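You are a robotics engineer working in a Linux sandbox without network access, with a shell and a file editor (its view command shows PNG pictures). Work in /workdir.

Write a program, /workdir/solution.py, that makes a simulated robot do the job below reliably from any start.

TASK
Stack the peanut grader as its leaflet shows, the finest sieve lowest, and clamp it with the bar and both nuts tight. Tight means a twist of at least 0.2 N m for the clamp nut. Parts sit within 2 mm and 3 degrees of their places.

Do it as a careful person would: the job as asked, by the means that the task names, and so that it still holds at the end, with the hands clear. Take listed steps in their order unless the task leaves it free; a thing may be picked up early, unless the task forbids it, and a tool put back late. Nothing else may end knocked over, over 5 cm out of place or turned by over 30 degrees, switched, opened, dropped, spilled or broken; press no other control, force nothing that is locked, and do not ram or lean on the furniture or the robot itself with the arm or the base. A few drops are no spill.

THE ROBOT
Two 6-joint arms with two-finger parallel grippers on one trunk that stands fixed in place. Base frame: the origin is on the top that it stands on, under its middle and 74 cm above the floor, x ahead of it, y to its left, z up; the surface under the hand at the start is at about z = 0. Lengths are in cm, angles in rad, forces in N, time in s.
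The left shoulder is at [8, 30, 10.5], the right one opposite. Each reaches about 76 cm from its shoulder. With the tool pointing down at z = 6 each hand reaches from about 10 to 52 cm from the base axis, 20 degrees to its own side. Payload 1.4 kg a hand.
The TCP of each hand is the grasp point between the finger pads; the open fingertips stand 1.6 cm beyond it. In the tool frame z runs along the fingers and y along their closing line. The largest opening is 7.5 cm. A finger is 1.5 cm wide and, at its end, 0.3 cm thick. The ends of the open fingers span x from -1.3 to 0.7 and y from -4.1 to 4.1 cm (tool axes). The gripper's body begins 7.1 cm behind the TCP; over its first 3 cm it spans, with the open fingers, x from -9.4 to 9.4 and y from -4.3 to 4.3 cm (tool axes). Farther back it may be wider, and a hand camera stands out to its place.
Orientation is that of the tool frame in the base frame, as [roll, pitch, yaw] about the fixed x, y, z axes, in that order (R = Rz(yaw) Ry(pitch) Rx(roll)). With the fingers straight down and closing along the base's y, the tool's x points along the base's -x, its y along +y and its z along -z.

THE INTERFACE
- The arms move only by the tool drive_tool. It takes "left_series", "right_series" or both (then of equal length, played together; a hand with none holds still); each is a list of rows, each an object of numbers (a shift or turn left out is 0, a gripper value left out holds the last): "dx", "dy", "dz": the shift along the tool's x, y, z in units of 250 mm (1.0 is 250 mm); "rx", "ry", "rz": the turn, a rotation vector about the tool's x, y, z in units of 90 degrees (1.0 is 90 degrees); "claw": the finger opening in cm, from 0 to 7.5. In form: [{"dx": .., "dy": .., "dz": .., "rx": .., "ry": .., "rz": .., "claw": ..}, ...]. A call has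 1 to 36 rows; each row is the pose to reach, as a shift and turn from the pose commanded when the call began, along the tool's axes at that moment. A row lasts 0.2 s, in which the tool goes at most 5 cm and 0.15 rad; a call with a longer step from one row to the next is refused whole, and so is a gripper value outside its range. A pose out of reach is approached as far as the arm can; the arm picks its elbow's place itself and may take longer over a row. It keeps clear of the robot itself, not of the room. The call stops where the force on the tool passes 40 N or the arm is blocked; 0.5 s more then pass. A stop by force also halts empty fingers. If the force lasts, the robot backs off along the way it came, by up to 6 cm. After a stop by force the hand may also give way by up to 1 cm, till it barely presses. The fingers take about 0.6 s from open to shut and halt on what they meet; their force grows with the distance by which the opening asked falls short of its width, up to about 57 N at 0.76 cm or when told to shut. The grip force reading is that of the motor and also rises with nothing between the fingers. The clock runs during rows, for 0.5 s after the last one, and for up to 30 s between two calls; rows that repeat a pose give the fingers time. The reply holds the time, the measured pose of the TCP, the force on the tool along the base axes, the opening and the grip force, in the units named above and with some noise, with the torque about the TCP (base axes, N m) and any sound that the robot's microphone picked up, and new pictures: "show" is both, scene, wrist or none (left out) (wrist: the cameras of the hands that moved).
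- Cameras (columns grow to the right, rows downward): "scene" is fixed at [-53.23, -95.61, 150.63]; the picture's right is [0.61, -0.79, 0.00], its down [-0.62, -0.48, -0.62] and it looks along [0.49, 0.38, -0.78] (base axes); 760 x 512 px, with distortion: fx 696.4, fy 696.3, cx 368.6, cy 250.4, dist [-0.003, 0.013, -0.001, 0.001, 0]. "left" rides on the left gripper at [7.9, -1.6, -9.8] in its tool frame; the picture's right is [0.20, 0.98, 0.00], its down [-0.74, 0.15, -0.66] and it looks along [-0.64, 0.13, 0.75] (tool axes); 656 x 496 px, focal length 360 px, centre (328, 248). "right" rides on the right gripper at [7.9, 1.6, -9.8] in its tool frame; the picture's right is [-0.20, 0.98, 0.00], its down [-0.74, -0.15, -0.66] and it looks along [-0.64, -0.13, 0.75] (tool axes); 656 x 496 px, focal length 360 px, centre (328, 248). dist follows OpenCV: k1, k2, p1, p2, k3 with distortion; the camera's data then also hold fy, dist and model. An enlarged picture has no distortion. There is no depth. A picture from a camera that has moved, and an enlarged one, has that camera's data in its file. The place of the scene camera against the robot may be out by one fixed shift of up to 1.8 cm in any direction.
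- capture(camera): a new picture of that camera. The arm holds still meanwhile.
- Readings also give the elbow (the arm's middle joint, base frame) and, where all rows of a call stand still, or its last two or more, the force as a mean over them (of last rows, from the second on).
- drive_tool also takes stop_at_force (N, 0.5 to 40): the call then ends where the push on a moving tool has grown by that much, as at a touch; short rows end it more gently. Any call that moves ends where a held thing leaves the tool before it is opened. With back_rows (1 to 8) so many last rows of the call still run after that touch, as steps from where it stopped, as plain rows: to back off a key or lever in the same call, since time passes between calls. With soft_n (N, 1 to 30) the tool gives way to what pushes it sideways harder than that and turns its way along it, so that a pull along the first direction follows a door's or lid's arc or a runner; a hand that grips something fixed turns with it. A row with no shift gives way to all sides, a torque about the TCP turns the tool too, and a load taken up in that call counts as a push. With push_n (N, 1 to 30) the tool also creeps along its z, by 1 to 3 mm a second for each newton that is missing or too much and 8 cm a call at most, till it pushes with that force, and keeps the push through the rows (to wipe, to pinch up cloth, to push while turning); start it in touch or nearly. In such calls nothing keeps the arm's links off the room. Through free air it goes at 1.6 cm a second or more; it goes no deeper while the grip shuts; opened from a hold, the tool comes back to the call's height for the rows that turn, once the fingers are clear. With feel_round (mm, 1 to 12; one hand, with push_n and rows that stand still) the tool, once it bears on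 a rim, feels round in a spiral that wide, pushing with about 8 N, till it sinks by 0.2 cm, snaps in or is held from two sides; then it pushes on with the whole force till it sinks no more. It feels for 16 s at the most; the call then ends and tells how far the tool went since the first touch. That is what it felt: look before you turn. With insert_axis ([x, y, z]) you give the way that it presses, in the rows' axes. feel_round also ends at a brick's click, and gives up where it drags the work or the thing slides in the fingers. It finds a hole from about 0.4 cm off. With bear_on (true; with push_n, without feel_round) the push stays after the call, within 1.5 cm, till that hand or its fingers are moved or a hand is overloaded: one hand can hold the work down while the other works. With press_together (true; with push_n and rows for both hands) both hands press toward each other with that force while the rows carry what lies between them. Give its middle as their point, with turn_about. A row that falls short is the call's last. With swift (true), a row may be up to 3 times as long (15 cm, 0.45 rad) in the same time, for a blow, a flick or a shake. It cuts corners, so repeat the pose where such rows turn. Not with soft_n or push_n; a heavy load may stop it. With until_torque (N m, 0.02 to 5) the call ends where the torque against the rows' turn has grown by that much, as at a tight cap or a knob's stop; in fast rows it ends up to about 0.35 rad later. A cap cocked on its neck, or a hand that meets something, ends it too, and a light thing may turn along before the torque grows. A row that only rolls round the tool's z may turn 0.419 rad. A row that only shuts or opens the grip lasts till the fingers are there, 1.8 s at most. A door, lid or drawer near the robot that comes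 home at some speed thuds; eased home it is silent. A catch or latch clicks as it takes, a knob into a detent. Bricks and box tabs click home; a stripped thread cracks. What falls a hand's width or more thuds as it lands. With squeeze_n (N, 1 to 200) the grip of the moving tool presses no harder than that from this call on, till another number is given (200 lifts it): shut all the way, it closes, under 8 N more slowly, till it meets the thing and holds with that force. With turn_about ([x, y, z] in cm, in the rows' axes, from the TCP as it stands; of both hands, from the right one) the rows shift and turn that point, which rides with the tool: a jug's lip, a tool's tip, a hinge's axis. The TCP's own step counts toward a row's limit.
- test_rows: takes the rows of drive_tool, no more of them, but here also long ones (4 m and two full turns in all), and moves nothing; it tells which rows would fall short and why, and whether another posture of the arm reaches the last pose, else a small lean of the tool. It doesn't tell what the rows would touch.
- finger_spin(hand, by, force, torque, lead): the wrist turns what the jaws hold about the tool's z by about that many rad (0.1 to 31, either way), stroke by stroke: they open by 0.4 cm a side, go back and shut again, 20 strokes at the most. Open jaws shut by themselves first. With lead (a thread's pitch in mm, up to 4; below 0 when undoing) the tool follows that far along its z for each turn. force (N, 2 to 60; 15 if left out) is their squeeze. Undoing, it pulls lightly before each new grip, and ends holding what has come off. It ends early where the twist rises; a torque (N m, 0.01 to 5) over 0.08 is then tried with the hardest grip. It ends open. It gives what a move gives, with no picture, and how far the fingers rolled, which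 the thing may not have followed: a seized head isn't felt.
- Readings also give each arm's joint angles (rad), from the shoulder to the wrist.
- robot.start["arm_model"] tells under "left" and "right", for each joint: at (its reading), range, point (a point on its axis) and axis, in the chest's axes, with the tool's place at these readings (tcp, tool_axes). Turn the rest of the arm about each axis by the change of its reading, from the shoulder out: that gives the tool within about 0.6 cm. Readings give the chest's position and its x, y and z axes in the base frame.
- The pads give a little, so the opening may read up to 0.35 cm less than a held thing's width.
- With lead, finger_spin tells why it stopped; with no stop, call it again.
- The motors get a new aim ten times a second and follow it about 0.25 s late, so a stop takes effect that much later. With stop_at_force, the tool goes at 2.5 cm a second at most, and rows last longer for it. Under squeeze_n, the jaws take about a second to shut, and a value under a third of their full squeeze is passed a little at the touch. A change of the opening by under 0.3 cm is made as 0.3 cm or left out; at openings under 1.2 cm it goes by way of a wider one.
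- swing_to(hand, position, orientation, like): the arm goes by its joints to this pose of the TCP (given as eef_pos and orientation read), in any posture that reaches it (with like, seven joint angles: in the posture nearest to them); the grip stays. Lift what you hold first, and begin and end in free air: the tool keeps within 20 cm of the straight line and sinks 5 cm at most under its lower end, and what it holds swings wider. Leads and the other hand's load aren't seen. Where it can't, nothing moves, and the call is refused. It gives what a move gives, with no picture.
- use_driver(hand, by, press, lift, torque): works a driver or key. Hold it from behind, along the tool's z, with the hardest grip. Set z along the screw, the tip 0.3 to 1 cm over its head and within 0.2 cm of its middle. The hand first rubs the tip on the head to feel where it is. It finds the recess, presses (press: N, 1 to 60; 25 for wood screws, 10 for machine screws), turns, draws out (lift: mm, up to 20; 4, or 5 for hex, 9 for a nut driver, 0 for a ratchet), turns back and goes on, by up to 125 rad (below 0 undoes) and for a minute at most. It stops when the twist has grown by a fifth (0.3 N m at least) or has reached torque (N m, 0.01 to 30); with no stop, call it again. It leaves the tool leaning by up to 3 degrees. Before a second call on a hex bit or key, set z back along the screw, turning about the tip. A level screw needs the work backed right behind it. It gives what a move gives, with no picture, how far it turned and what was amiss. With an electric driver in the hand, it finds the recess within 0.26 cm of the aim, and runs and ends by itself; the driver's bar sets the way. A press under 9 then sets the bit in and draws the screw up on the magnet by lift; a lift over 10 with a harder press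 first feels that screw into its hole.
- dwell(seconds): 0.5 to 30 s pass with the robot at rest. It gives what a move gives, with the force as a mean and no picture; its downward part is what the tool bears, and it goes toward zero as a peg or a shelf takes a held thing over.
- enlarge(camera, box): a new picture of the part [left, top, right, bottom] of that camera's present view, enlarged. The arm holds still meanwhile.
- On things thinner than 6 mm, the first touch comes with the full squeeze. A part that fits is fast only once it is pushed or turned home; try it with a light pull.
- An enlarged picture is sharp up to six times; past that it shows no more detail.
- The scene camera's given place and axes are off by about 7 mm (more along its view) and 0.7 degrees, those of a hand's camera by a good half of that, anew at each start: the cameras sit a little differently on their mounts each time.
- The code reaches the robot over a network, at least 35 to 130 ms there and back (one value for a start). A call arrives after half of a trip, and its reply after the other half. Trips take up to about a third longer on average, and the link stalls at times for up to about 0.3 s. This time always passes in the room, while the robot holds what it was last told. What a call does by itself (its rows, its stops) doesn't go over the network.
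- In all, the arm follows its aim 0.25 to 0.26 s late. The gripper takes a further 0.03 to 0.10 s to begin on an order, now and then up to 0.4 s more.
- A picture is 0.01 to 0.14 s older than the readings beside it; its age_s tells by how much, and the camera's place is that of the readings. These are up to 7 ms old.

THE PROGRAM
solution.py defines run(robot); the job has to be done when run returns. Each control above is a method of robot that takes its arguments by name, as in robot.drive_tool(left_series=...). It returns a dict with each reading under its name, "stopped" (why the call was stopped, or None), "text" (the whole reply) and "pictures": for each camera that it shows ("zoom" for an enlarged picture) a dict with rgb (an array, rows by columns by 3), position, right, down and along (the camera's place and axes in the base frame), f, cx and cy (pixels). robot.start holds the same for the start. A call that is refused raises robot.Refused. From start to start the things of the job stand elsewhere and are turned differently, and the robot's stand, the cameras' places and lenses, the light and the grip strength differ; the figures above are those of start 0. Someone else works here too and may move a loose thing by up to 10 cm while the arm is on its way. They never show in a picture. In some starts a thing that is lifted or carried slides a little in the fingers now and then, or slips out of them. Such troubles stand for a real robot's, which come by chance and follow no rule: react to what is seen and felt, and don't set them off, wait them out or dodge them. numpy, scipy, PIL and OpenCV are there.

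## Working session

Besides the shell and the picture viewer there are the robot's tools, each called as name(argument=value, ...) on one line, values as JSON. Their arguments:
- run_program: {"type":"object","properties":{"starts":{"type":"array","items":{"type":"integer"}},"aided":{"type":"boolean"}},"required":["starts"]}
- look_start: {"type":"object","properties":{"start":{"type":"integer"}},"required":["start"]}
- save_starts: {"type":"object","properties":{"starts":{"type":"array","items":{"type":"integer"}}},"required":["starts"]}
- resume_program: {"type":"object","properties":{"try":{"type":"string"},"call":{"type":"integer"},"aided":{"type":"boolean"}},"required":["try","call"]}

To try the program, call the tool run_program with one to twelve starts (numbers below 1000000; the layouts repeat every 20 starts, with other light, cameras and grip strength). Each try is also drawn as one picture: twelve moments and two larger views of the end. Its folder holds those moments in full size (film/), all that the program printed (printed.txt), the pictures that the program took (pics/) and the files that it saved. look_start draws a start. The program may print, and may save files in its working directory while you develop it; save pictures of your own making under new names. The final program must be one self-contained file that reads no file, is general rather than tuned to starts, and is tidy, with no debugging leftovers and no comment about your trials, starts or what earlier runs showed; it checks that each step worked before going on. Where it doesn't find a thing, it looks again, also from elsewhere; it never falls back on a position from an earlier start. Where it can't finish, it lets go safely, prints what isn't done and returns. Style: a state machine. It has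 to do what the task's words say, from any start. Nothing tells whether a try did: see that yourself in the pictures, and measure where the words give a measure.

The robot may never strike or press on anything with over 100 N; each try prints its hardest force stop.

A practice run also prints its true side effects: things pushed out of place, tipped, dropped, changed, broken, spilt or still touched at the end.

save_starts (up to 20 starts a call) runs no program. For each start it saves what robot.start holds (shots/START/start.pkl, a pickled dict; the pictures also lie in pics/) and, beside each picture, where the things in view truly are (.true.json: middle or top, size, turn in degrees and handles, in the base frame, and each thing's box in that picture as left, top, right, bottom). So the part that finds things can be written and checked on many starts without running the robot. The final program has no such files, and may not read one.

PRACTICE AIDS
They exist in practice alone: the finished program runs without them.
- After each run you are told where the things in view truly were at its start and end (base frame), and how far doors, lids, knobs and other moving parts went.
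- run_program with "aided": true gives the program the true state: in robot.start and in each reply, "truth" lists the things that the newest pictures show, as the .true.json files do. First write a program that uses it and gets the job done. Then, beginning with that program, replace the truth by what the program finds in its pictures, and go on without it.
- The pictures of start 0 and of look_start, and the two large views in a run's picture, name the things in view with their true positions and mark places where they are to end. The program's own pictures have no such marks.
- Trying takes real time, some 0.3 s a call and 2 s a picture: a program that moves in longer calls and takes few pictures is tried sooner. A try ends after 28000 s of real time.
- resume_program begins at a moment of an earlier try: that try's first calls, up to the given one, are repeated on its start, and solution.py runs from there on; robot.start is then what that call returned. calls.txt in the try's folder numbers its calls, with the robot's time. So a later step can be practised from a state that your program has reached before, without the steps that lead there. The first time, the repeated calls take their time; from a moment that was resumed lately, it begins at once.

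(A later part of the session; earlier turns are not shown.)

View /workdir/view/a.png

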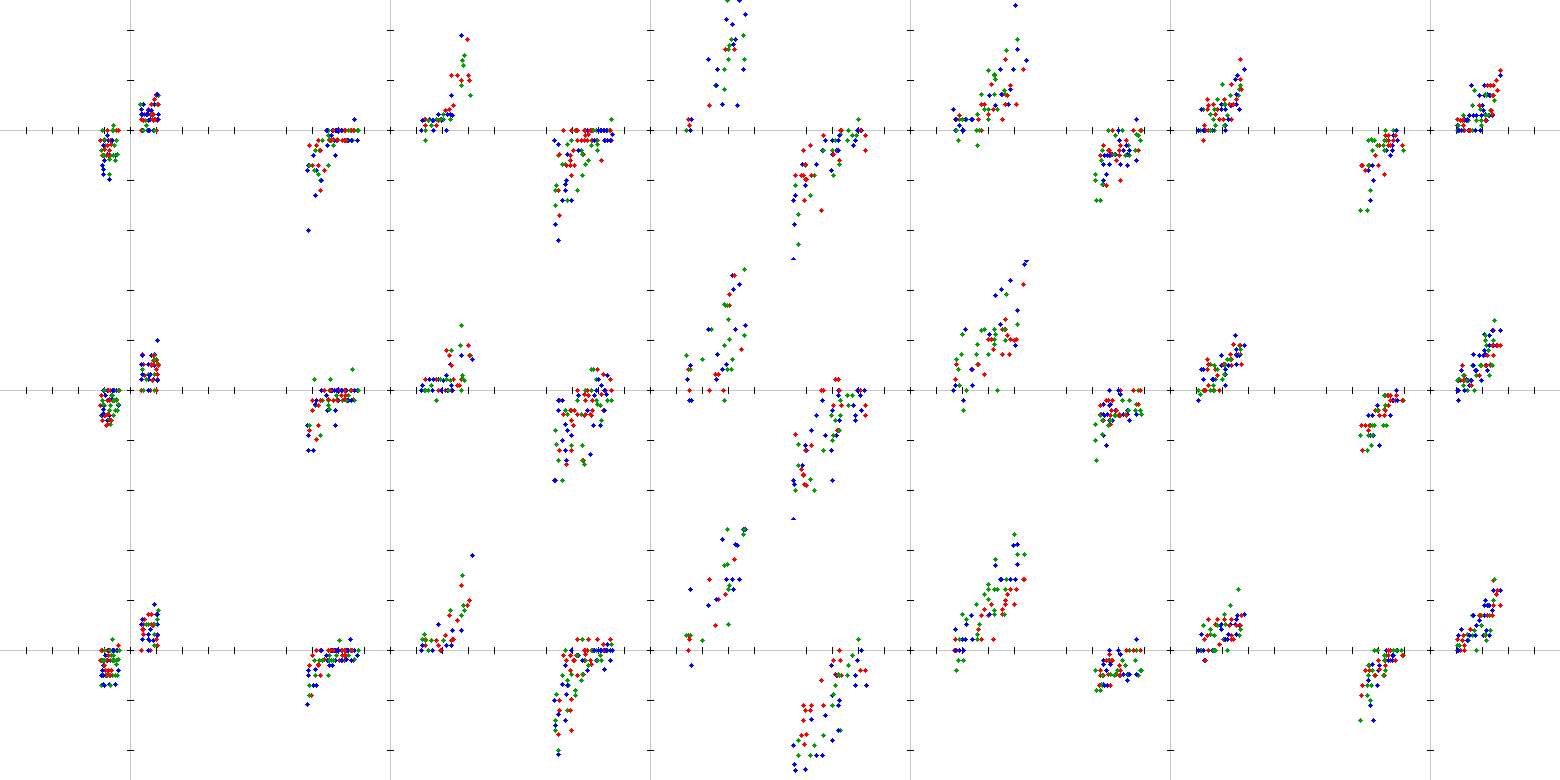

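```bash
cd /workdir; ls; ls lib runs; wc -l lib/*.py; cat lib/kin.py
```

```text
lib
pics
runs
shots
solution.py
start0
view
lib:
008_start19.pkl
008_start4.pkl
__pycache__
ba.pkl
ba.py
ba2.pkl
ba2.py
ba3.py
ba4.py
cal.py
ex.py
kin.py
show.py
vis0.py
vw.py

runs:
002_start9
003_start4
004_start4
005_start9
006_start4
007_start4
008_start19
008_start4
009_start4
010_start4
011_start4
012_start26
012_start4
012_start5
   66 lib/ba.py
   28 lib/ba2.py
   32 lib/ba3.py
   21 lib/ba4.py
   19 lib/cal.py
  100 lib/ex.py
   65 lib/kin.py
    6 lib/show.py
   82 lib/vis0.py
   12 lib/vw.py
  431 total
import numpy as np
from scipy.spatial.transform import Rotation as Rot
SIDE={'left':1.0,'right':-1.0}
UPPER,FORE,FORE_BEND,WRIST,HAND,OFFSET=26.4,25.224,0.2402,7.4,16.62,4.41
LOW=np.array([-2.583,-1.536,0.035,-1.536,0.035,-2.059]); HIGH=np.array([3.019,2.059,3.054,1.536,3.107,2.059])
DOWN=np.diag([-1.,1.,-1.])
def rx(a): c,s=np.cos(a),np.sin(a); return np.array([[1,0,0],[0,c,-s],[0,s,c]])
def ry(a): c,s=np.cos(a),np.sin(a); return np.array([[c,0,s],[0,1,0],[-s,0,c]])
def rz(a): c,s=np.cos(a),np.sin(a); return np.array([[c,-s,0],[s,c,0],[0,0,1]])
def pose(R,p):
    T=np.eye(4); T[:3,:3]=R; T[:3,3]=p; return T
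def inv(T): return pose(T[:3,:3].T,-T[:3,:3].T@T[:3,3])
def rotvec(R): return Rot.from_matrix(R).as_rotvec()
def rotm(v): return Rot.from_rotvec(v).as_matrix()
def chain(hand,q):
    s=-SIDE[hand]
    R1=rz(s*q[0]); base=np.array([6.,30*SIDE[hand],10.5])
    S=base+R1@[2,0,0]
    E=S+UPPER*R1@ry(q[1])[:,2]
    P=E+FORE*R1@ry(q[1]+q[2]-FORE_BEND)[:,2]
    R4=R1@ry(q[1]+q[2]+q[3]-np.pi)
    W=P-WRIST*R4[:,2]
    R=R4@rx(-s*(q[4]-np.pi/2))@rz(-s*q[5])@DOWN
    T=pose(R,W+HAND*R[:,2]+OFFSET*R[:,0])
    pts=np.array([base,S,E,P,W,W]); axes=np.array([[0,0,s],R1[:,1],R1[:,1],R1[:,1],-s*R4[:,0],s*R[:,2]])
    return T,pts,axes
def fk(hand,q): return chain(hand,q)[0]
def jac(hand,q):
    T,p,a=chain(hand,q)
    return np.vstack([np.cross(a,T[:3,3]-p).T,a.T])
def ik(hand,T):
    s=-SIDE[hand]; R=T[:3,:3]
    W=T[:3,3]-HAND*R[:,2]-OFFSET*R[:,0]-[6.,30*SIDE[hand],10.5]
    a=np.arctan2(W[1],W[0]); M=rz(-a)@R@DOWN
    b=np.arcsin(np.clip(-M[1,2],-1,1)); p=np.arctan2(M[0,2],M[2,2]); c=np.arctan2(M[1,0],M[1,1])
    r=np.hypot(W[0],W[1])-2+WRIST*np.sin(p); z=W[2]+WRIST*np.cos(p)
    k=(r*r+z*z-UPPER**2-FORE**2)/(2*UPPER*FORE)
    if abs(k)>=1: return None
    e=np.arccos(k); q2=np.arctan2(r,z)-np.arctan2(FORE*np.sin(e),UPPER+FORE*k); q3=e+FORE_BEND
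    return np.array([s*a,q2,q3,p+np.pi-q2-q3,np.pi/2-s*b,-s*c])
def margin(q): return -9 if q is None else min((q-LOW).min(),(HIGH-q).min())
def lean(az,tilt): return rz(az)@ry(-tilt)@DOWN
def read_q(r,h): return np.delete(np.array(r[h+'_joint angles']),2)
def read_T(r,h): return pose(Rot.from_euler('xyz',r[h+'_orientation']).as_matrix(),r[h+'_eef_pos'])
def row(D,**k):
    v=rotvec(D[:3,:3])/(np.pi/2); p=D[:3,3]/25
    return dict(dx=float(p[0]),dy=float(p[1]),dz=float(p[2]),rx=float(v[0]),ry=float(v[1]),rz=float(v[2]),**k)
def between(A,B,t):
    return pose(A[:3,:3]@rotm(t*rotvec(A[:3,:3].T@B[:3,:3])),A[:3,3]+t*(B[:3,3]-A[:3,3]))
class Arm:
    def __init__(s,robot,h):
        s.robot,s.h=robot,h; s.r=robot.start; s.cmd=read_T(s.r,h)
    @property
    def q(s): return read_q(s.r,s.h)
    @property
    def T(s): return read_T(s.r,s.h)
    def swing(s,T):
        q=ik(s.h,T)
        s.r=s.robot.swing_to(hand=s.h,position=T[:3,3].tolist(),orientation=Rot.from_matrix(T[:3,:3]).as_euler('xyz').tolist(),like=np.insert(q,2,0).tolist()); s.cmd=T.copy(); return s.r
    def rows(s,Ts,claw=None,**k):
        rows=[row(inv(s.cmd)@T,**({} if claw is None else {'claw':claw})) for T in Ts]
        s.r=s.robot.drive_tool(**{s.h+'_series':rows},**k); s.cmd=Ts[-1].copy(); return s.r
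    def line(s,T,step=3.0,turn=0.12,hold=0,**k):
        n=int(max(1,np.ceil(np.linalg.norm(T[:3,3]-s.cmd[:3,3])/step),np.ceil(np.linalg.norm(rotvec(s.cmd[:3,:3].T@T[:3,:3]))/turn)))
        return s.rows([between(s.cmd,T,(i+1)/n) for i in range(n)]+[T]*hold,**k)
```

```bash
cd /workdir; cat lib/vis0.py; cat lib/ex.py
```

```text
import numpy as np, cv2
from kin import *
def apply(T,P): return P@T[:3,:3].T+T[:3,3]
def cam_pose(c): 
    U,_,V=np.linalg.svd(np.column_stack([c['right'],c['down'],c['along']])); return pose(U@V,c['position'])
def circle(x,r,z,n=48):
    a=(np.arange(n)+.5)*2*np.pi/n; c,s=np.cos(a),np.sin(a)
    return np.column_stack([x+r*c,r*s,np.full(n,z),-s,c,0*a])
def segment(a,b,n=12):
    a,b=np.array(a,float),np.array(b,float); t=(np.arange(n)[:,None]+.5)/n
    return np.hstack([a+t*(b-a),np.tile((b-a)/np.linalg.norm(b-a),(n,1))])
def rect(hx,hy,z,nx=16,ny=12):
    return np.vstack([segment([-hx,s*hy,z],[hx,s*hy,z],nx) for s in(1,-1)]+[segment([s*hx,-hy,z],[s*hx,hy,z],ny) for s in (1,-1)])
def flanks(eye,x,r,z0,z1,n):
    d=eye[:2]-[x,0]; a=np.arctan2(d[1],d[0]); b=np.arccos(min(1,r/np.linalg.norm(d)))
    return np.vstack([segment([x+r*np.cos(k),r*np.sin(k),z0],[x+r*np.cos(k),r*np.sin(k),z1],n) for k in (a-b,a+b)])
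def hidden(solids,P,eye,eps=0.04):
    D=eye-P; D=np.where(np.abs(D)<1e-9,1e-9,D); out=np.zeros(len(P),bool)
    def span(k,lo,hi):
        a,b=(lo-P[:,k])/D[:,k],(hi-P[:,k])/D[:,k]; return np.minimum(a,b),np.maximum(a,b)
    for s in solids:
        a,b=span(2,s[-2]+eps,s[-1]-eps); a=np.maximum(a,0); b=np.minimum(b,1)
        if len(s)==4:
            for k in (0,1):
                u,v=span(k,-s[k]+eps,s[k]-eps); a=np.maximum(a,u); b=np.minimum(b,v)
            out|=a<b
        else:
            Q=P[:,:2]-[s[0],0]; A=(D[:,:2]**2).sum(1); B=(Q*D[:,:2]).sum(1); C=(Q*Q).sum(1)
            w=np.sqrt(np.maximum(B*B-A*(C-(s[2]-eps)**2),0)); a=np.maximum(a,(-B-w)/A); b=np.minimum(b,(-B+w)/A)
            out|=(a<b)&(np.maximum(A*a*a+2*B*a,A*b*b+2*B*b)+C>(s[1]+eps)**2*(s[1]>0))
    return out
def finger_hulls(op):
    H=[]
    for s in (1,-1):
        g=op/2
        tip=[(x,s*(g+y),z) for x0,x1,y1,z in((0.65,-0.5,0.3,1.65),(0.65,-4.2,1.3,-2.0)) for x in(x0,x1) for y in(0,y1)]
        mid=[(x,s*(g+y),z) for x0,x1,y1,z in((0.65,-4.2,1.3,-2.0),(0.65,-7,2.7,-3.8),(0.65,-9.4,2.7,-4.5),(0.65,-9.4,2.7,-6.5)) for x in(x0,x1) for y in(0,y1)]
        H+=[np.array(tip),np.array(mid)]
    w=max(4.3,op/2+2.7)
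    H.append(np.array([(x,y,z) for x in(0.65,-9.4) for y in(-w,w) for z in(-5.3,-7.5)]))
    return H
class Shot:
    def __init__(s,c,T=None,mount=None,op=None,pad=10):
        s.rgb=c['rgb']; s.f,s.c=c['f'],np.array([c['cx'],c['cy']]); s.T=cam_pose(c) if T is None else T
        im=cv2.GaussianBlur(np.log(s.rgb.astype(np.float32)+20),(0,0),0.9)
        s.gx=cv2.Scharr(im,-1,1,0)/32; s.gy=cv2.Scharr(im,-1,0,1)/32
        s.free=np.ones(s.rgb.shape[:2],np.uint8)
        if mount is not None:
            for H in finger_hulls(op):
                cv2.fillConvexPoly(s.free,cv2.convexHull(s.pix(apply(inv(mount),H)).astype(np.int32)),0)
            s.free=cv2.erode(s.free,np.ones((2*pad+1,)*2,np.uint8))
    def pix(s,P): return s.c-0.5+s.f*P[...,:2]/np.maximum(P[...,2:3],0.5)
    def project(s,C,E):
        P=apply(C,E[:,:3]); uv=s.pix(P); t=s.pix(P+0.01*E[:,3:6]@C[:3,:3].T)-uv
        t/=np.linalg.norm(t,axis=1,keepdims=True)+1e-12
        return P,uv,t[:,::-1]*[1,-1]
    def open(s,uv):
        h,w=s.free.shape; u=np.round(uv).astype(int); ok=(u[:,0]>2)&(u[:,0]<w-3)&(u[:,1]>2)&(u[:,1]<h-3)
        return ok&(s.free[np.clip(u[:,1],0,h-1),np.clip(u[:,0],0,w-1)]>0)
    def profile(s,uv,n,off):
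        m=(uv[:,None]+n[:,None]*off[None,:,None]).astype(np.float32)
        gx,gy=(cv2.remap(g,m,None,cv2.INTER_LINEAR) for g in (s.gx,s.gy))
        a=np.linalg.norm(gx*n[:,None,:1]+gy*n[:,None,1:],axis=2); b=np.linalg.norm(gx*n[:,None,1:]-gy*n[:,None,:1],axis=2)
        return np.maximum(a-1.5*b,0),a
    def match(s,uv,n,reach,floor=0.015):
        off=np.arange(-reach-1,reach+1.01,0.5); e,a=s.profile(uv,n,off)
        pk=np.zeros_like(e); pk[:,1:-1]=e[:,1:-1]*(a[:,1:-1]>=a[:,2:])*(a[:,1:-1]>a[:,:-2])
        sc=pk/(pk+0.05)*np.exp(-0.5*(off/reach)**2*2); k=np.clip(sc.argmax(1),2,len(off)-3); i=np.arange(len(k))
        l,m,r=a[i,k-2],a[i,k],a[i,k+2]; d=off[k]+np.clip(0.5*(r-l)/np.maximum(2*m-l-r,1e-6),-.5,.5)
        w=pk[i,k]; return d,np.where(w>floor,w/(w+0.05),0)
    def shifts(s,uv,n,reach,step=2,blur=1.5):
        ang=np.round(np.arctan2(n[:,1],n[:,0])/np.pi*12).astype(int)%12; R=reach
        if not hasattr(s,'maps'):
            s.maps=[]
            for k in range(12):
                c,d=np.cos(k*np.pi/12),np.sin(k*np.pi/12)
                e=np.maximum(np.linalg.norm(s.gx*c+s.gy*d,axis=2)-1.5*np.linalg.norm(s.gx*d-s.gy*c,axis=2),0)
                e=cv2.dilate((e/(e+0.05)).astype(np.float32),np.ones((3,3)))*s.free
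                s.maps.append(np.pad(cv2.GaussianBlur(e,(0,0),blur),200))
        u=np.round(uv).astype(int)+200; S=0
        for (x,y),k in zip(u,ang): S=S+s.maps[k][y-R:y+R+1:step,x-R:x+R+1:step]
        j=np.unravel_index(np.argmax(S),S.shape); return S[j]/len(u),np.array([j[1],j[0]])*step-R
import pickle
from vis0 import *
np.set_printoptions(precision=2,suppress=True,linewidth=200)
BAND=np.array([0.007,0.02,0.023,0.028,0.018,0.017])
class Ex:
    def __init__(s,robot,dq):
        s.robot=robot; s.A={h:Arm(robot,h) for h in SIDE}; s.log=[]; s.dq={h:np.radians(dq[h]) for h in dq}
        s.M={h:inv(read_T(robot.start,h))@cam_pose(robot.start['pictures'][h]) for h in SIDE if h in robot.start['pictures']}
    def true(s,h): return fk(h,s.A[h].q+s.dq[h])
    def snap(s,h,at=None,size=None):
        a=s.A[h]; box=None
        if at is not None:
            P=apply(inv(s.true(h)@s.M[h]),np.array(at,float)); u=np.array([328,248])+360.1*P[:2]/P[2]; w=min(327,max(55,360*size/2/P[2])); e=np.array([w,w*496/656])
            u=np.clip(u,e,[656,496]-e); box=[float(x) for x in np.r_[u-e,u+e]]
        r=s.robot.capture(camera=h) if box is None else s.robot.enlarge(camera=h,box=box)
        p=r['pictures'][h if box is None else 'zoom']
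        s.log.append(dict(hand=h,pic=p,q=a.q,T=a.T,cmd=a.cmd,box=box,open=a.r[h+'_opening'],n=len(s.log),truth=r.get('truth')))
        return r
    def go(s,h,p,tilt,az=None,fine=0,**k):
        if az is None: az=np.arctan2(p[1]-30*SIDE[h],p[0]-6)
        return s.to(h,pose(lean(az,np.radians(tilt)),p),fine,**k)
    def to(s,h,T,fine=0,**k):
        a=s.A[h]; q=ik(h,T)-s.dq[h]
        if margin(q)<0.02: print('skip',h,T[:3,3],q); return False
        a.line(fk(h,q+(BAND*np.clip((q-a.q)/0.01,-1,1) if fine else 0)),hold=1,**k)
        for i in range(fine):
            e=q-a.q; qc=ik(h,a.cmd)
            if np.linalg.norm((jac(h,q)@e)[:3])<0.08 and np.abs(e).max()<0.01: break
            move=np.abs(e)>0.002; same=np.sign(qc-a.q)==np.sign(e)
            qn=np.where(move,np.where(same&(np.abs(qc-a.q)>0.6*BAND),qc+e*0.9,q+0.8*BAND*np.sign(e)),qc)
            a.line(fk(h,qn),hold=1)
        if fine: print('fine',i,s.true(h)[:3,3]-T[:3,3],(q-a.q)*1000)
        return True
    def save(s): pickle.dump(s.log,open('log.pkl','wb'))
DQ4={'right':[-1.05,-0.2,0.3,-0.8,-2.0,3.4],'left':[0.2,-2.1,2.7,-0.6,-0.4,1.9]}
STD=('t:','stops so far','left_','right_','chest','head pan','right joints allow','left joints allow')
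class Tap:
    def __init__(s,robot): s.r=robot; s.n=0; s.start=robot.start; s.Refused=robot.Refused
    def __getattr__(s,k):
        f=getattr(s.r,k)
        def g(**a):
            s.n+=1; r=f(**a); x=[l for l in r['text'].split('\n') if not l.startswith(STD)]
            if k not in('capture','enlarge') and (x or r['stopped']): print(f'   [{s.n} {k}]',r['stopped'],' | '.join(x)[:400])
            return r
        return g
class Arm2:
    def __init__(s,robot,h,dq):
        s.robot,s.h,s.dq=robot,h,np.radians(dq); s.r=robot.start; s.lag=np.array([-BAND,BAND]); s.sync()
    def sync(s):
        T=read_T(s.r,s.h); s.r=s.robot.swing_to(hand=s.h,position=T[:3,3].tolist(),orientation=Rot.from_matrix(T[:3,:3]).as_euler('xyz').tolist()); s.cmd=T
    @property
    def q(s): return read_q(s.r,s.h)
    @property
    def true(s): return fk(s.h,s.q+s.dq)
    @property
    def T(s): return read_T(s.r,s.h)
    def send(s,Ts,claw=None,**k):
        out=[];A=s.cmd
        for T in Ts:
            n=int(max(1,np.ceil(np.linalg.norm(T[:3,3]-A[:3,3])/4.5),np.ceil(np.linalg.norm(rotvec(A[:3,:3].T@T[:3,:3]))/0.14)))
            out+=[between(A,T,(i+1)/n) for i in range(n)]; A=T
        for i in range(0,len(out),36):
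            c=out[i:i+36]
            s.r=s.robot.drive_tool(**{s.h+'_series':[row(inv(s.cmd)@T,**({} if claw is None else {'claw':claw})) for T in c]},**k); s.cmd=c[-1]
            if s.r['stopped'] or 'out of reach' in s.r['text']: s.cmd=s.T; return False
        return True
    def follow(s,Ts,hold=1,**k):
        q0=prev=s.q; push=ik(s.h,s.cmd)-prev; out=[]
        for T in Ts:
            q=ik(s.h,T)-s.dq; d=q-prev; assert margin(q)>0.03,(q,T)
            m=np.abs(d)>0.0015; push=np.where(m,np.where(d>0,s.lag[1],s.lag[0]),0.5*push); prev=np.where(m,q,prev)
            out.append(fk(s.h,prev+push))
        return s.send(out+out[-1:]*hold,**k)
    def line(s,T,step=2.5,turn=0.09,**k):
        A=s.true; n=int(max(1,np.ceil(np.linalg.norm(T[:3,3]-A[:3,3])/step),np.ceil(np.linalg.norm(rotvec(A[:3,:3].T@T[:3,:3]))/turn)))
        return s.follow([between(A,T,(i+1)/n) for i in range(n)],**k)
    def err(s,T): E=s.true; return E[:3,3]-T[:3,3],np.degrees(rotvec(E[:3,:3]@T[:3,:3].T))
    def settle(s,T,n=5,tol=0.06):
        q=ik(s.h,T)-s.dq
        for i in range(n):
            e=q-s.q; dp,dr=s.err(T)
            if np.linalg.norm(dp)<tol and np.linalg.norm(dr)<0.5: break
            c=ik(s.h,s.cmd)-s.q; lag=np.where(e>0,s.lag[1],s.lag[0])
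            c=np.where(np.abs(e)>0.0015,np.where(c/lag>0.7,c+e,0.85*lag+e),0.6*c)
            s.send([fk(s.h,s.q+c)]*2)
        return i,*s.err(T)
    def grip(s,claw,n=1,**k): return s.send([s.cmd]*n,claw=claw,**k)
    def relax(s): s.send([fk(s.h,s.q)])
CAL4={'right':([-0.33,-0.56,0.86,-0.48,-1.09,3.78],[0.02,0.09,0.17,-0.39,0.47,0.68]),'left':([0.01,-0.34,0.75,-0.46,-0.26,1.49],[-0.15,-0.79,-0.58,-0.09,0.18,0.2])}
class Ex2(Ex):
    def __init__(s,robot,cal):
        s.robot=robot; s.A={h:Arm2(robot,h,cal[h][0]) for h in SIDE}; s.log=[]; s.dq={h:s.A[h].dq for h in SIDE}; s.M={}
        for h in SIDE:
            sg=SIDE[h]; al=np.array([-0.6428,0.133*sg,0.7544]); ri=np.array([0.2026*sg,0.9793,0]); 
            s.M[h]=cam_pose(dict(right=ri,down=np.cross(al,ri),along=al,position=[7.86,-1.63*sg,-9.77]))@pose(rotm(np.radians(cal[h][1][3:])),cal[h][1][:3])
def at(h,p,tilt,az=None):
    if az is None: az=np.degrees(np.arctan2(p[1]-30*SIDE[h],p[0]-6))
    return pose(lean(np.radians(az),np.radians(tilt)),p)
def thing(r,name,near):
    return min([t for t in r['truth'] if name in t['name']],key=lambda t:np.linalg.norm(np.array(t['centre'])-near))
```

```bash
cd /workdir; cat lib/ba4.py; cat lib/cal.py; cat lib/vw.py; cat lib/show.py; cat solution.py
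```

```text
import ba
from ba import *
d=dict(DIM); d.update(px=7.0,pr=0.69,plate=1.4,ri=4.74,ro=5.24,rh=0.5,sh=18.0,sr=0.39,wb=0.6,lz=1.0,kr=1.35)
def shape2(kind,d,eye,old=ba.shape):
    if kind!='stand': return old(kind,d,eye)
    E=[rect(9.46,6.21,d['plate']-.04,30,20),circle(0,d['ri'],d['plate']+d['rh'],48),circle(0,d['ro'],d['plate']+d['rh'],48),circle(0,d['ri'],d['plate'],48),circle(0,d['ro'],d['plate'],48)]
    S=[(9.46,6.21,0,d['plate']-.04),(0,d['ri'],d['ro'],d['plate']-.1,d['plate']+d['rh'])]
    for x in(d['px'],-d['px']):
        E+=[flanks(eye,x,d['pr'],d['plate'],d['sh'],24),flanks(eye,x,d['sr'],d['sh'],20.0,3),circle(x,d['pr'],d['sh'],12),circle(x,d['pr'],d['plate'],12),circle(x,0.3,20.3,8)]
        S+=[(x,0,d['pr'],0,d['sh']),(x,0,d['sr'],0,20.0)]
    return np.vstack(E),S
ba.shape=shape2
if __name__=='__main__':
  for run in ('008_start4','008_start19'):
    L=pickle.load(open(f'../runs/{run}/log.pkl','rb')); out=[]
    TT=json.load(open(f'../shots/{run.split("start")[1]}/pics/000_scene.true.json'))['things']
    O=[(k,P(*t['centre'][:2],t['foot_top_z'][0],t['yaw'])) for t in TT for k,w in [('stand','stand'),('sieve','sieve'),('sieve','pan'),('board','board'),('nut','nut')] if t['name'].endswith(w)]
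    for l in L:
        T0=cam_pose(l['pic']); M=inv(l['T'])@T0; s=Shot(l['pic'],mount=M,op=l['open'])
        T,sc=acquire(s,T0,d,O); T,sc=fit(s,T,d,[2,1.5,1.5],O); out.append(dict(hand=l['hand'],q=l['q'],cmd=ik(l['hand'],l['cmd']),M=M,C=T,sc=sc))
    pickle.dump(out,open(f'{run}.pkl','wb'))
from ba import *
def grav(h,q):
    T,p,a=chain(h,q); c=[(p[1]+p[2])/2,(p[2]+p[3])/2,(p[3]+p[4])/2,p[4]+9*T[:3,2]]; m=[1.5,1.0,0.5,0.8]
    return np.array([sum(mm*np.cross(cc-p[j],[0,0,-0.0981])@a[j] for k,(mm,cc) in enumerate(zip(m,c)) if k+1>=min(j,4)) for j in range(6)])
for run in ('008_start4','008_start19'):
  out=pickle.load(open(f'{run}.pkl','rb'))
  for h in SIDE:
    D=[o for o in out if o['hand']==h and o['sc'][0]>0.4]; M=np.mean([o['M'] for o in D],0); M[:3,:3]=Rot.from_matrix(M[:3,:3]).as_matrix()
    for model in (0,1,2):
        def err(x):
            R=[]
            for o in D:
                g=grav(h,o['q']); q=o['q']+x[:6]+(model>0)*x[12:18]*g+(model>1)*x[18:24]*np.tanh(g/0.1)
                T=fk(h,q); E=inv(T)@o['C']@inv(M@tw(x[6:12])); R.append(np.r_[E[:3,3]*10,np.degrees(rotvec(E[:3,:3]))])
            return np.array(R)
        x=least_squares(lambda x:np.r_[(err(x)*[1,1,1,4,4,4]).ravel(),x[:6]/.04,x[6:9]/.3,x[9:12]/.007,x[12:]/.02],np.zeros(24),loss='soft_l1').x
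        print(run,h,len(D),model,'rms',err(x).std(0),'dq',np.degrees(x[:6]),'mount',x[6:9],np.degrees(x[9:12]),'flex',np.degrees(x[12:18]),'bl',np.degrees(x[18:]))
    if h=='right' and run=='008_start19':
        for o,r in zip(D,err(x)): print(np.round(o['sc'][0],2),r,grav(h,o['q']),np.degrees(o['cmd']-o['q']))
import numpy as np, cv2
def sheet(ims,path,cols=3,scale=1.0,labels=None):
    ims=[cv2.resize(np.ascontiguousarray(i),None,fx=scale,fy=scale,interpolation=cv2.INTER_AREA if scale<1 else cv2.INTER_CUBIC) for i in ims]
    h=max(i.shape[0] for i in ims); w=max(i.shape[1] for i in ims); rows=(len(ims)+cols-1)//cols
    M=np.zeros((rows*h,cols*w,3),np.uint8)
    for k,i in enumerate(ims):
        if i.ndim==2: i=np.dstack([i]*3)
        i=i.copy()
        if labels is not None:
            cv2.putText(i,str(labels[k]),(4,16),0,0.5,(0,0,0),3); cv2.putText(i,str(labels[k]),(4,16),0,0.5,(255,255,0),1)
        M[k//cols*h:k//cols*h+i.shape[0],k%cols*w:k%cols*w+i.shape[1]]=i
    cv2.imwrite(path,M[...,::-1])
import pickle,sys; from vw import *
L=pickle.load(open(f'/workdir/runs/{sys.argv[1]}/log.pkl','rb'))
g=lambda i:(255*(L[i]['pic']['rgb'][::-1,::-1]/255.)**0.7).astype(np.uint8)
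k=eval(sys.argv[2]) if len(sys.argv)>2 else list(range(len(L)))
c=int(sys.argv[3]) if len(sys.argv)>3 else 4
sheet([g(i) for i in k],'/workdir/view/a.png',c,min(1,2.2/c),k)
import sys; sys.path.insert(0,'/workdir/lib')
from ex import *
def run(robot):
    robot=Tap(robot); e=Ex2(robot,CAL4); R='right';L='left'; a=e.A[R]; b=e.A[L]
    rng=np.random.default_rng(0); D=[]
    T=at(R,[42,-33,17],35); a.line(T); q0=ik(R,T)
    for i in range(120):
        q=a.q; c=BAND*rng.uniform(0.6,1.6,6)*np.where(rng.random(6)<0.5+(q0-q)*8,1,-1); n=1+i%3
        a.send([fk(R,q+c)]*n); D.append((n,c,a.q-q,a.q,ik(R,a.T)))
    pickle.dump(D,open('steps.pkl','wb'))
    for h,x in ((R,a),(L,b)):
        x.line(at(h,[33,24*SIDE[h],12],5))
        for op in (7.5,5,2.7,0):
            x.grip(op,n=2); e.snap(h)
        x.grip(7.5)
    e.save()
```

View /workdir/start0/pics/000_scene.png

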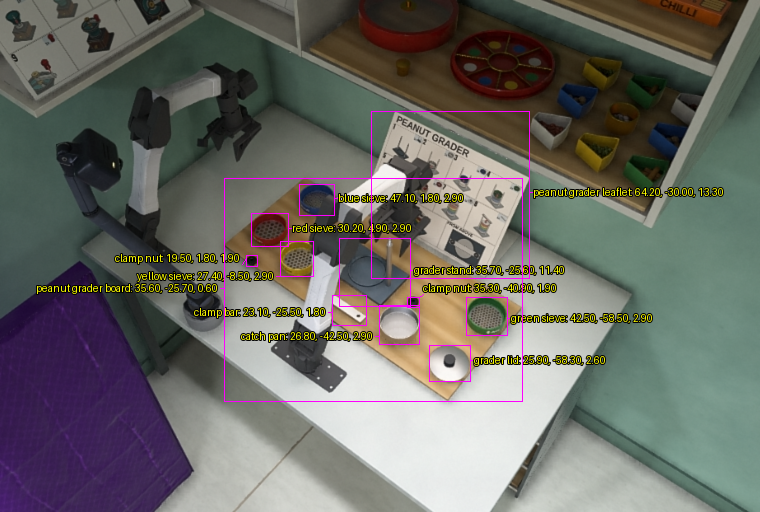

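```bash
cd /workdir; cat shots/0/pics/000_scene.true.json | head -c 5000; echo; cat lib/ba.py
```

```text
{"time_s": 0.0, "things": [{"name": "grader stand", "centre": [35.7, -25.6, 11.4], "size": [19.0, 12.5, 20.3], "yaw": -92.0, "tilt": 0, "foot_top_z": [1.2, 21.5], "box": [339, 238, 410, 306]}, {"name": "catch pan", "centre": [26.8, -42.5, 2.9], "size": [10.0, 10.0, 3.4], "yaw": -91.0, "tilt": 0, "foot_top_z": [1.2, 4.6], "box": [379, 305, 419, 344]}, {"name": "blue sieve", "centre": [47.1, 1.8, 2.9], "size": [10.0, 10.0, 3.4], "yaw": -96.0, "tilt": 0, "foot_top_z": [1.2, 4.6], "box": [299, 184, 334, 215]}, {"name": "green sieve", "centre": [42.5, -58.5, 2.9], "size": [10.0, 10.0, 3.4], "yaw": 142.0, "tilt": 0, "foot_top_z": [1.2, 4.6], "box": [466, 297, 507, 335]}, {"name": "yellow sieve", "centre": [27.4, -8.5, 2.9], "size": [10.0, 10.0, 3.4], "yaw": -91.0, "tilt": 0, "foot_top_z": [1.2, 4.6], "box": [280, 241, 313, 276]}, {"name": "red sieve", "centre": [30.2, 4.9, 2.9], "size": [10.0, 10.0, 3.4], "yaw": -91.0, "tilt": 0, "foot_top_z": [1.2, 4.6], "box": [251, 213, 288, 246]}, {"name": "grader lid", "centre": [25.9, -58.3, 2.6], "size": [10.0, 10.0, 2.8], "yaw": 142.0, "tilt": 0, "foot_top_z": [1.2, 4.0], "box": [429, 345, 470, 381]}, {"name": "clamp bar", "centre": [23.1, -25.5, 1.8], "size": [17.2, 2.4, 1.2], "yaw": -91.0, "tilt": 0, "foot_top_z": [1.2, 2.4], "box": [332, 295, 366, 325]}, {"name": "clamp nut", "centre": [19.5, 1.8, 1.9], "size": [2.8, 2.8, 1.4], "yaw": 116.0, "tilt": 0, "foot_top_z": [1.2, 2.6], "box": [246, 255, 257, 266]}, {"name": "clamp nut", "centre": [35.3, -40.9, 1.9], "size": [2.8, 2.8, 1.4], "yaw": -165.0, "tilt": 0, "foot_top_z": [1.2, 2.6], "box": [407, 297, 419, 307]}, {"name": "peanut grader board", "centre": [35.6, -25.7, 0.6], "size":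 [76.0, 34.0, 1.2], "yaw": -91.0, "tilt": 0, "foot_top_z": [0.0, 1.2], "box": [224, 178, 522, 401]}, {"name": "peanut grader leaflet", "centre": [64.2, -30.0, 13.3], "size": [42.0, 19.3, 26.5], "yaw": -90.0, "tilt": 0, "foot_top_z": [0.0, 26.5], "box": [371, 111, 529, 278]}]}
import pickle,sys,json
from vis0 import *; from vw import *
from scipy.optimize import least_squares
np.set_printoptions(precision=2,suppress=True,linewidth=200)
L=pickle.load(open('../runs/004_start4/log.pkl','rb'))
DIM=dict(plate=1.0,ri=4.75,ro=5.15,rh=0.4,px=7.3,pr=0.7,sh=17.6,sr=0.4,wi=4.7,wb=0.4,lz=0.7,kr=1.2,hx=7.3,hr=0.5,nh=0.4)
def shape(kind,d,eye):
    if kind=='stand':
        E=[rect(9.5,6.25,d['plate']),rect(9.5,6.25,0),circle(0,d['ri'],d['plate']+d['rh']),circle(0,d['ro'],d['plate']+d['rh']),circle(0,d['ri'],d['plate']),circle(0,d['ro'],d['plate'])]
        S=[(9.5,6.25,0,d['plate']),(0,d['ri'],d['ro'],d['plate']-.1,d['plate']+d['rh'])]
        for x in(d['px'],-d['px']):
            E+=[flanks(eye,x,d['pr'],d['plate'],d['sh'],16),flanks(eye,x,d['sr'],d['sh'],20.1,4),circle(x,d['pr'],d['sh'],12),circle(x,d['pr'],d['plate'],12)]
            S+=[(x,0,d['pr'],0,d['sh']),(x,0,d['sr'],0,20.3)]
    elif kind=='sieve':
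        E=[circle(0,5,3.4),circle(0,d['wi'],3.4),circle(0,5,d['wb']),flanks(eye,0,5,d['wb'],3.4,5)]; S=[(0,d['wi'],5,d['wb'],3.4),(0,0,4.7,0,0.5)]
    elif kind=='lid':
        E=[circle(0,5,d['lz']),circle(0,d['kr'],2.8,20),circle(0,d['kr'],d['lz'],20),flanks(eye,0,d['kr'],d['lz'],2.8,5)]; S=[(0,0,5,0.4,d['lz']),(0,0,d['kr'],0,2.8)]
    elif kind=='nut':
        E=[circle(0,1.38,1.4,20),circle(0,1.38,0,20),circle(0,d['nh'],1.4,8),flanks(eye,0,1.38,0,1.4,3)]; S=[(0,d['nh'],1.38,0,1.4)]
    elif kind=='bar':
        E=[rect(8.6,1.2,1.2,20,4),rect(8.6,1.2,0,20,4),circle(d['hx'],d['hr'],1.2,10),circle(-d['hx'],d['hr'],1.2,10)]; S=[(8.6,1.2,0,1.2)]
    elif kind=='board':
        E=[rect(38,17,1.2,70,34)]; S=[(38,17,0,1.2)]
    return np.vstack(E),S
def P(x,y,z,yaw=0): return pose(rz(np.radians(yaw)),[x,y,z])
OBJ=[('board',P(37,0,0,-90)),('stand',P(37,0,1.2,-90)),('sieve',P(20.8,-17.5,1.2)),('sieve',P(51.4,30,1.2)),('sieve',P(49.5,-29.6,1.2)),('sieve',P(21.8,16.5,1.2)),('sieve',P(36,28.2,1.2)),('lid',P(26.7,-35.6,1.2)),('nut',P(21.9,30.2,1.2)),('nut',P(46.2,-16.4,1.2))]
def edges(T,d,OBJ=OBJ):
    Es=[];Ss=[]
    for k,O in OBJ:
        E,S=shape(k,d,apply(inv(O),T[:3,3])); Es.append(np.hstack([apply(O,E[:,:3]),E[:,3:]@O[:3,:3].T])); Ss.append((O,S))
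    return np.vstack(Es),Ss
def visible(s,T,d,OBJ=OBJ):
    E,Ss=edges(T,d,OBJ); Pc,uv,n=s.project(inv(T),E); ok=s.open(uv)&(Pc[:,2]>2)
    for O,S in Ss: ok&=~hidden(S,apply(inv(O),E[:,:3]),apply(inv(O),T[:3,3]))
    return E,ok,uv,n
def tw(x): return pose(rotm(x[3:]),x[:3])
def fit(s,T,d,reaches,OBJ=OBJ,T0=None):
    for reach in reaches:
        E,ok,uv,n=visible(s,T,d,OBJ); E,uv,n=E[ok],uv[ok],n[ok]; dd,w=s.match(uv,n,reach); tgt=(uv*n).sum(1)+dd
        def res(x):
            r=np.sqrt(w)*((s.pix(apply(inv(T@tw(x)),E[:,:3]))*n).sum(1)-tgt)
            return np.r_[r,x[:3]*1.0]
        T=T@tw(least_squares(res,np.zeros(6),loss='cauchy',f_scale=max(0.6,reach/4),x_scale=[1,1,1,.05,.05,.05]).x)
    return T,(np.sum(w*(np.abs(dd)<1))/len(w),len(w))
def draw(s,T,d,OBJ=OBJ):
    im=(255*(s.rgb/255.)**0.7).astype(np.uint8).copy(); E,ok,uv,n=visible(s,T,d,OBJ)
    for p in uv[ok]: cv2.circle(im,tuple(np.round(p*16).astype(int)),14,(255,0,255),-1,cv2.LINE_AA,4)
    return im
def acquire(s,T0,d,OBJ=OBJ):
    c=[]
    for roll in (-.05,0,.05):
      for off in [(0,0,0),(1,0,0),(-1,0,0),(0,1,0),(0,-1,0),(0,0,1),(0,0,-1)]:
        T=T0@pose(rz(roll),np.array(off)*0.9); E,ok,uv,n=visible(s,T,d,OBJ); sc,sh=s.shifts(uv[ok],n[ok],60)
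        c.append((sc,T@pose(rotm(np.array([sh[1],-sh[0],0])/s.f*0.9),[0,0,0])))
    c.sort(key=lambda a:-a[0]); r=[fit(s,T,d,[16,12,8,8,5,3,2,2],OBJ) for sc,T in c[:3]]
    return max(r,key=lambda a:a[1][0]*a[1][1])
if __name__=='__main__':
    ims=[];out=[]
    for l in L:
        if l['box'] or l['n'] in(24,26,27,29,31): continue
        T0=cam_pose(l['pic']); M=inv(l['T'])@T0; s=Shot(l['pic'],mount=M,op=l['open'])
        T,sc=acquire(s,T0,DIM); Tt=T@inv(M)
        print(l['n'],l['hand'],np.array(sc),'dpos',Tt[:3,3]-l['T'][:3,3],'drot tool',np.degrees(rotvec(l['T'][:3,:3].T@Tt[:3,:3])))
        ims.append(draw(s,T,DIM)); out.append((l,T,sc))
    pickle.dump(out,open('ba.pkl','wb'))
    sheet([ims[i] for i in (1,6,8,13,14,21)],'../view/a.png',3,0.8)
```

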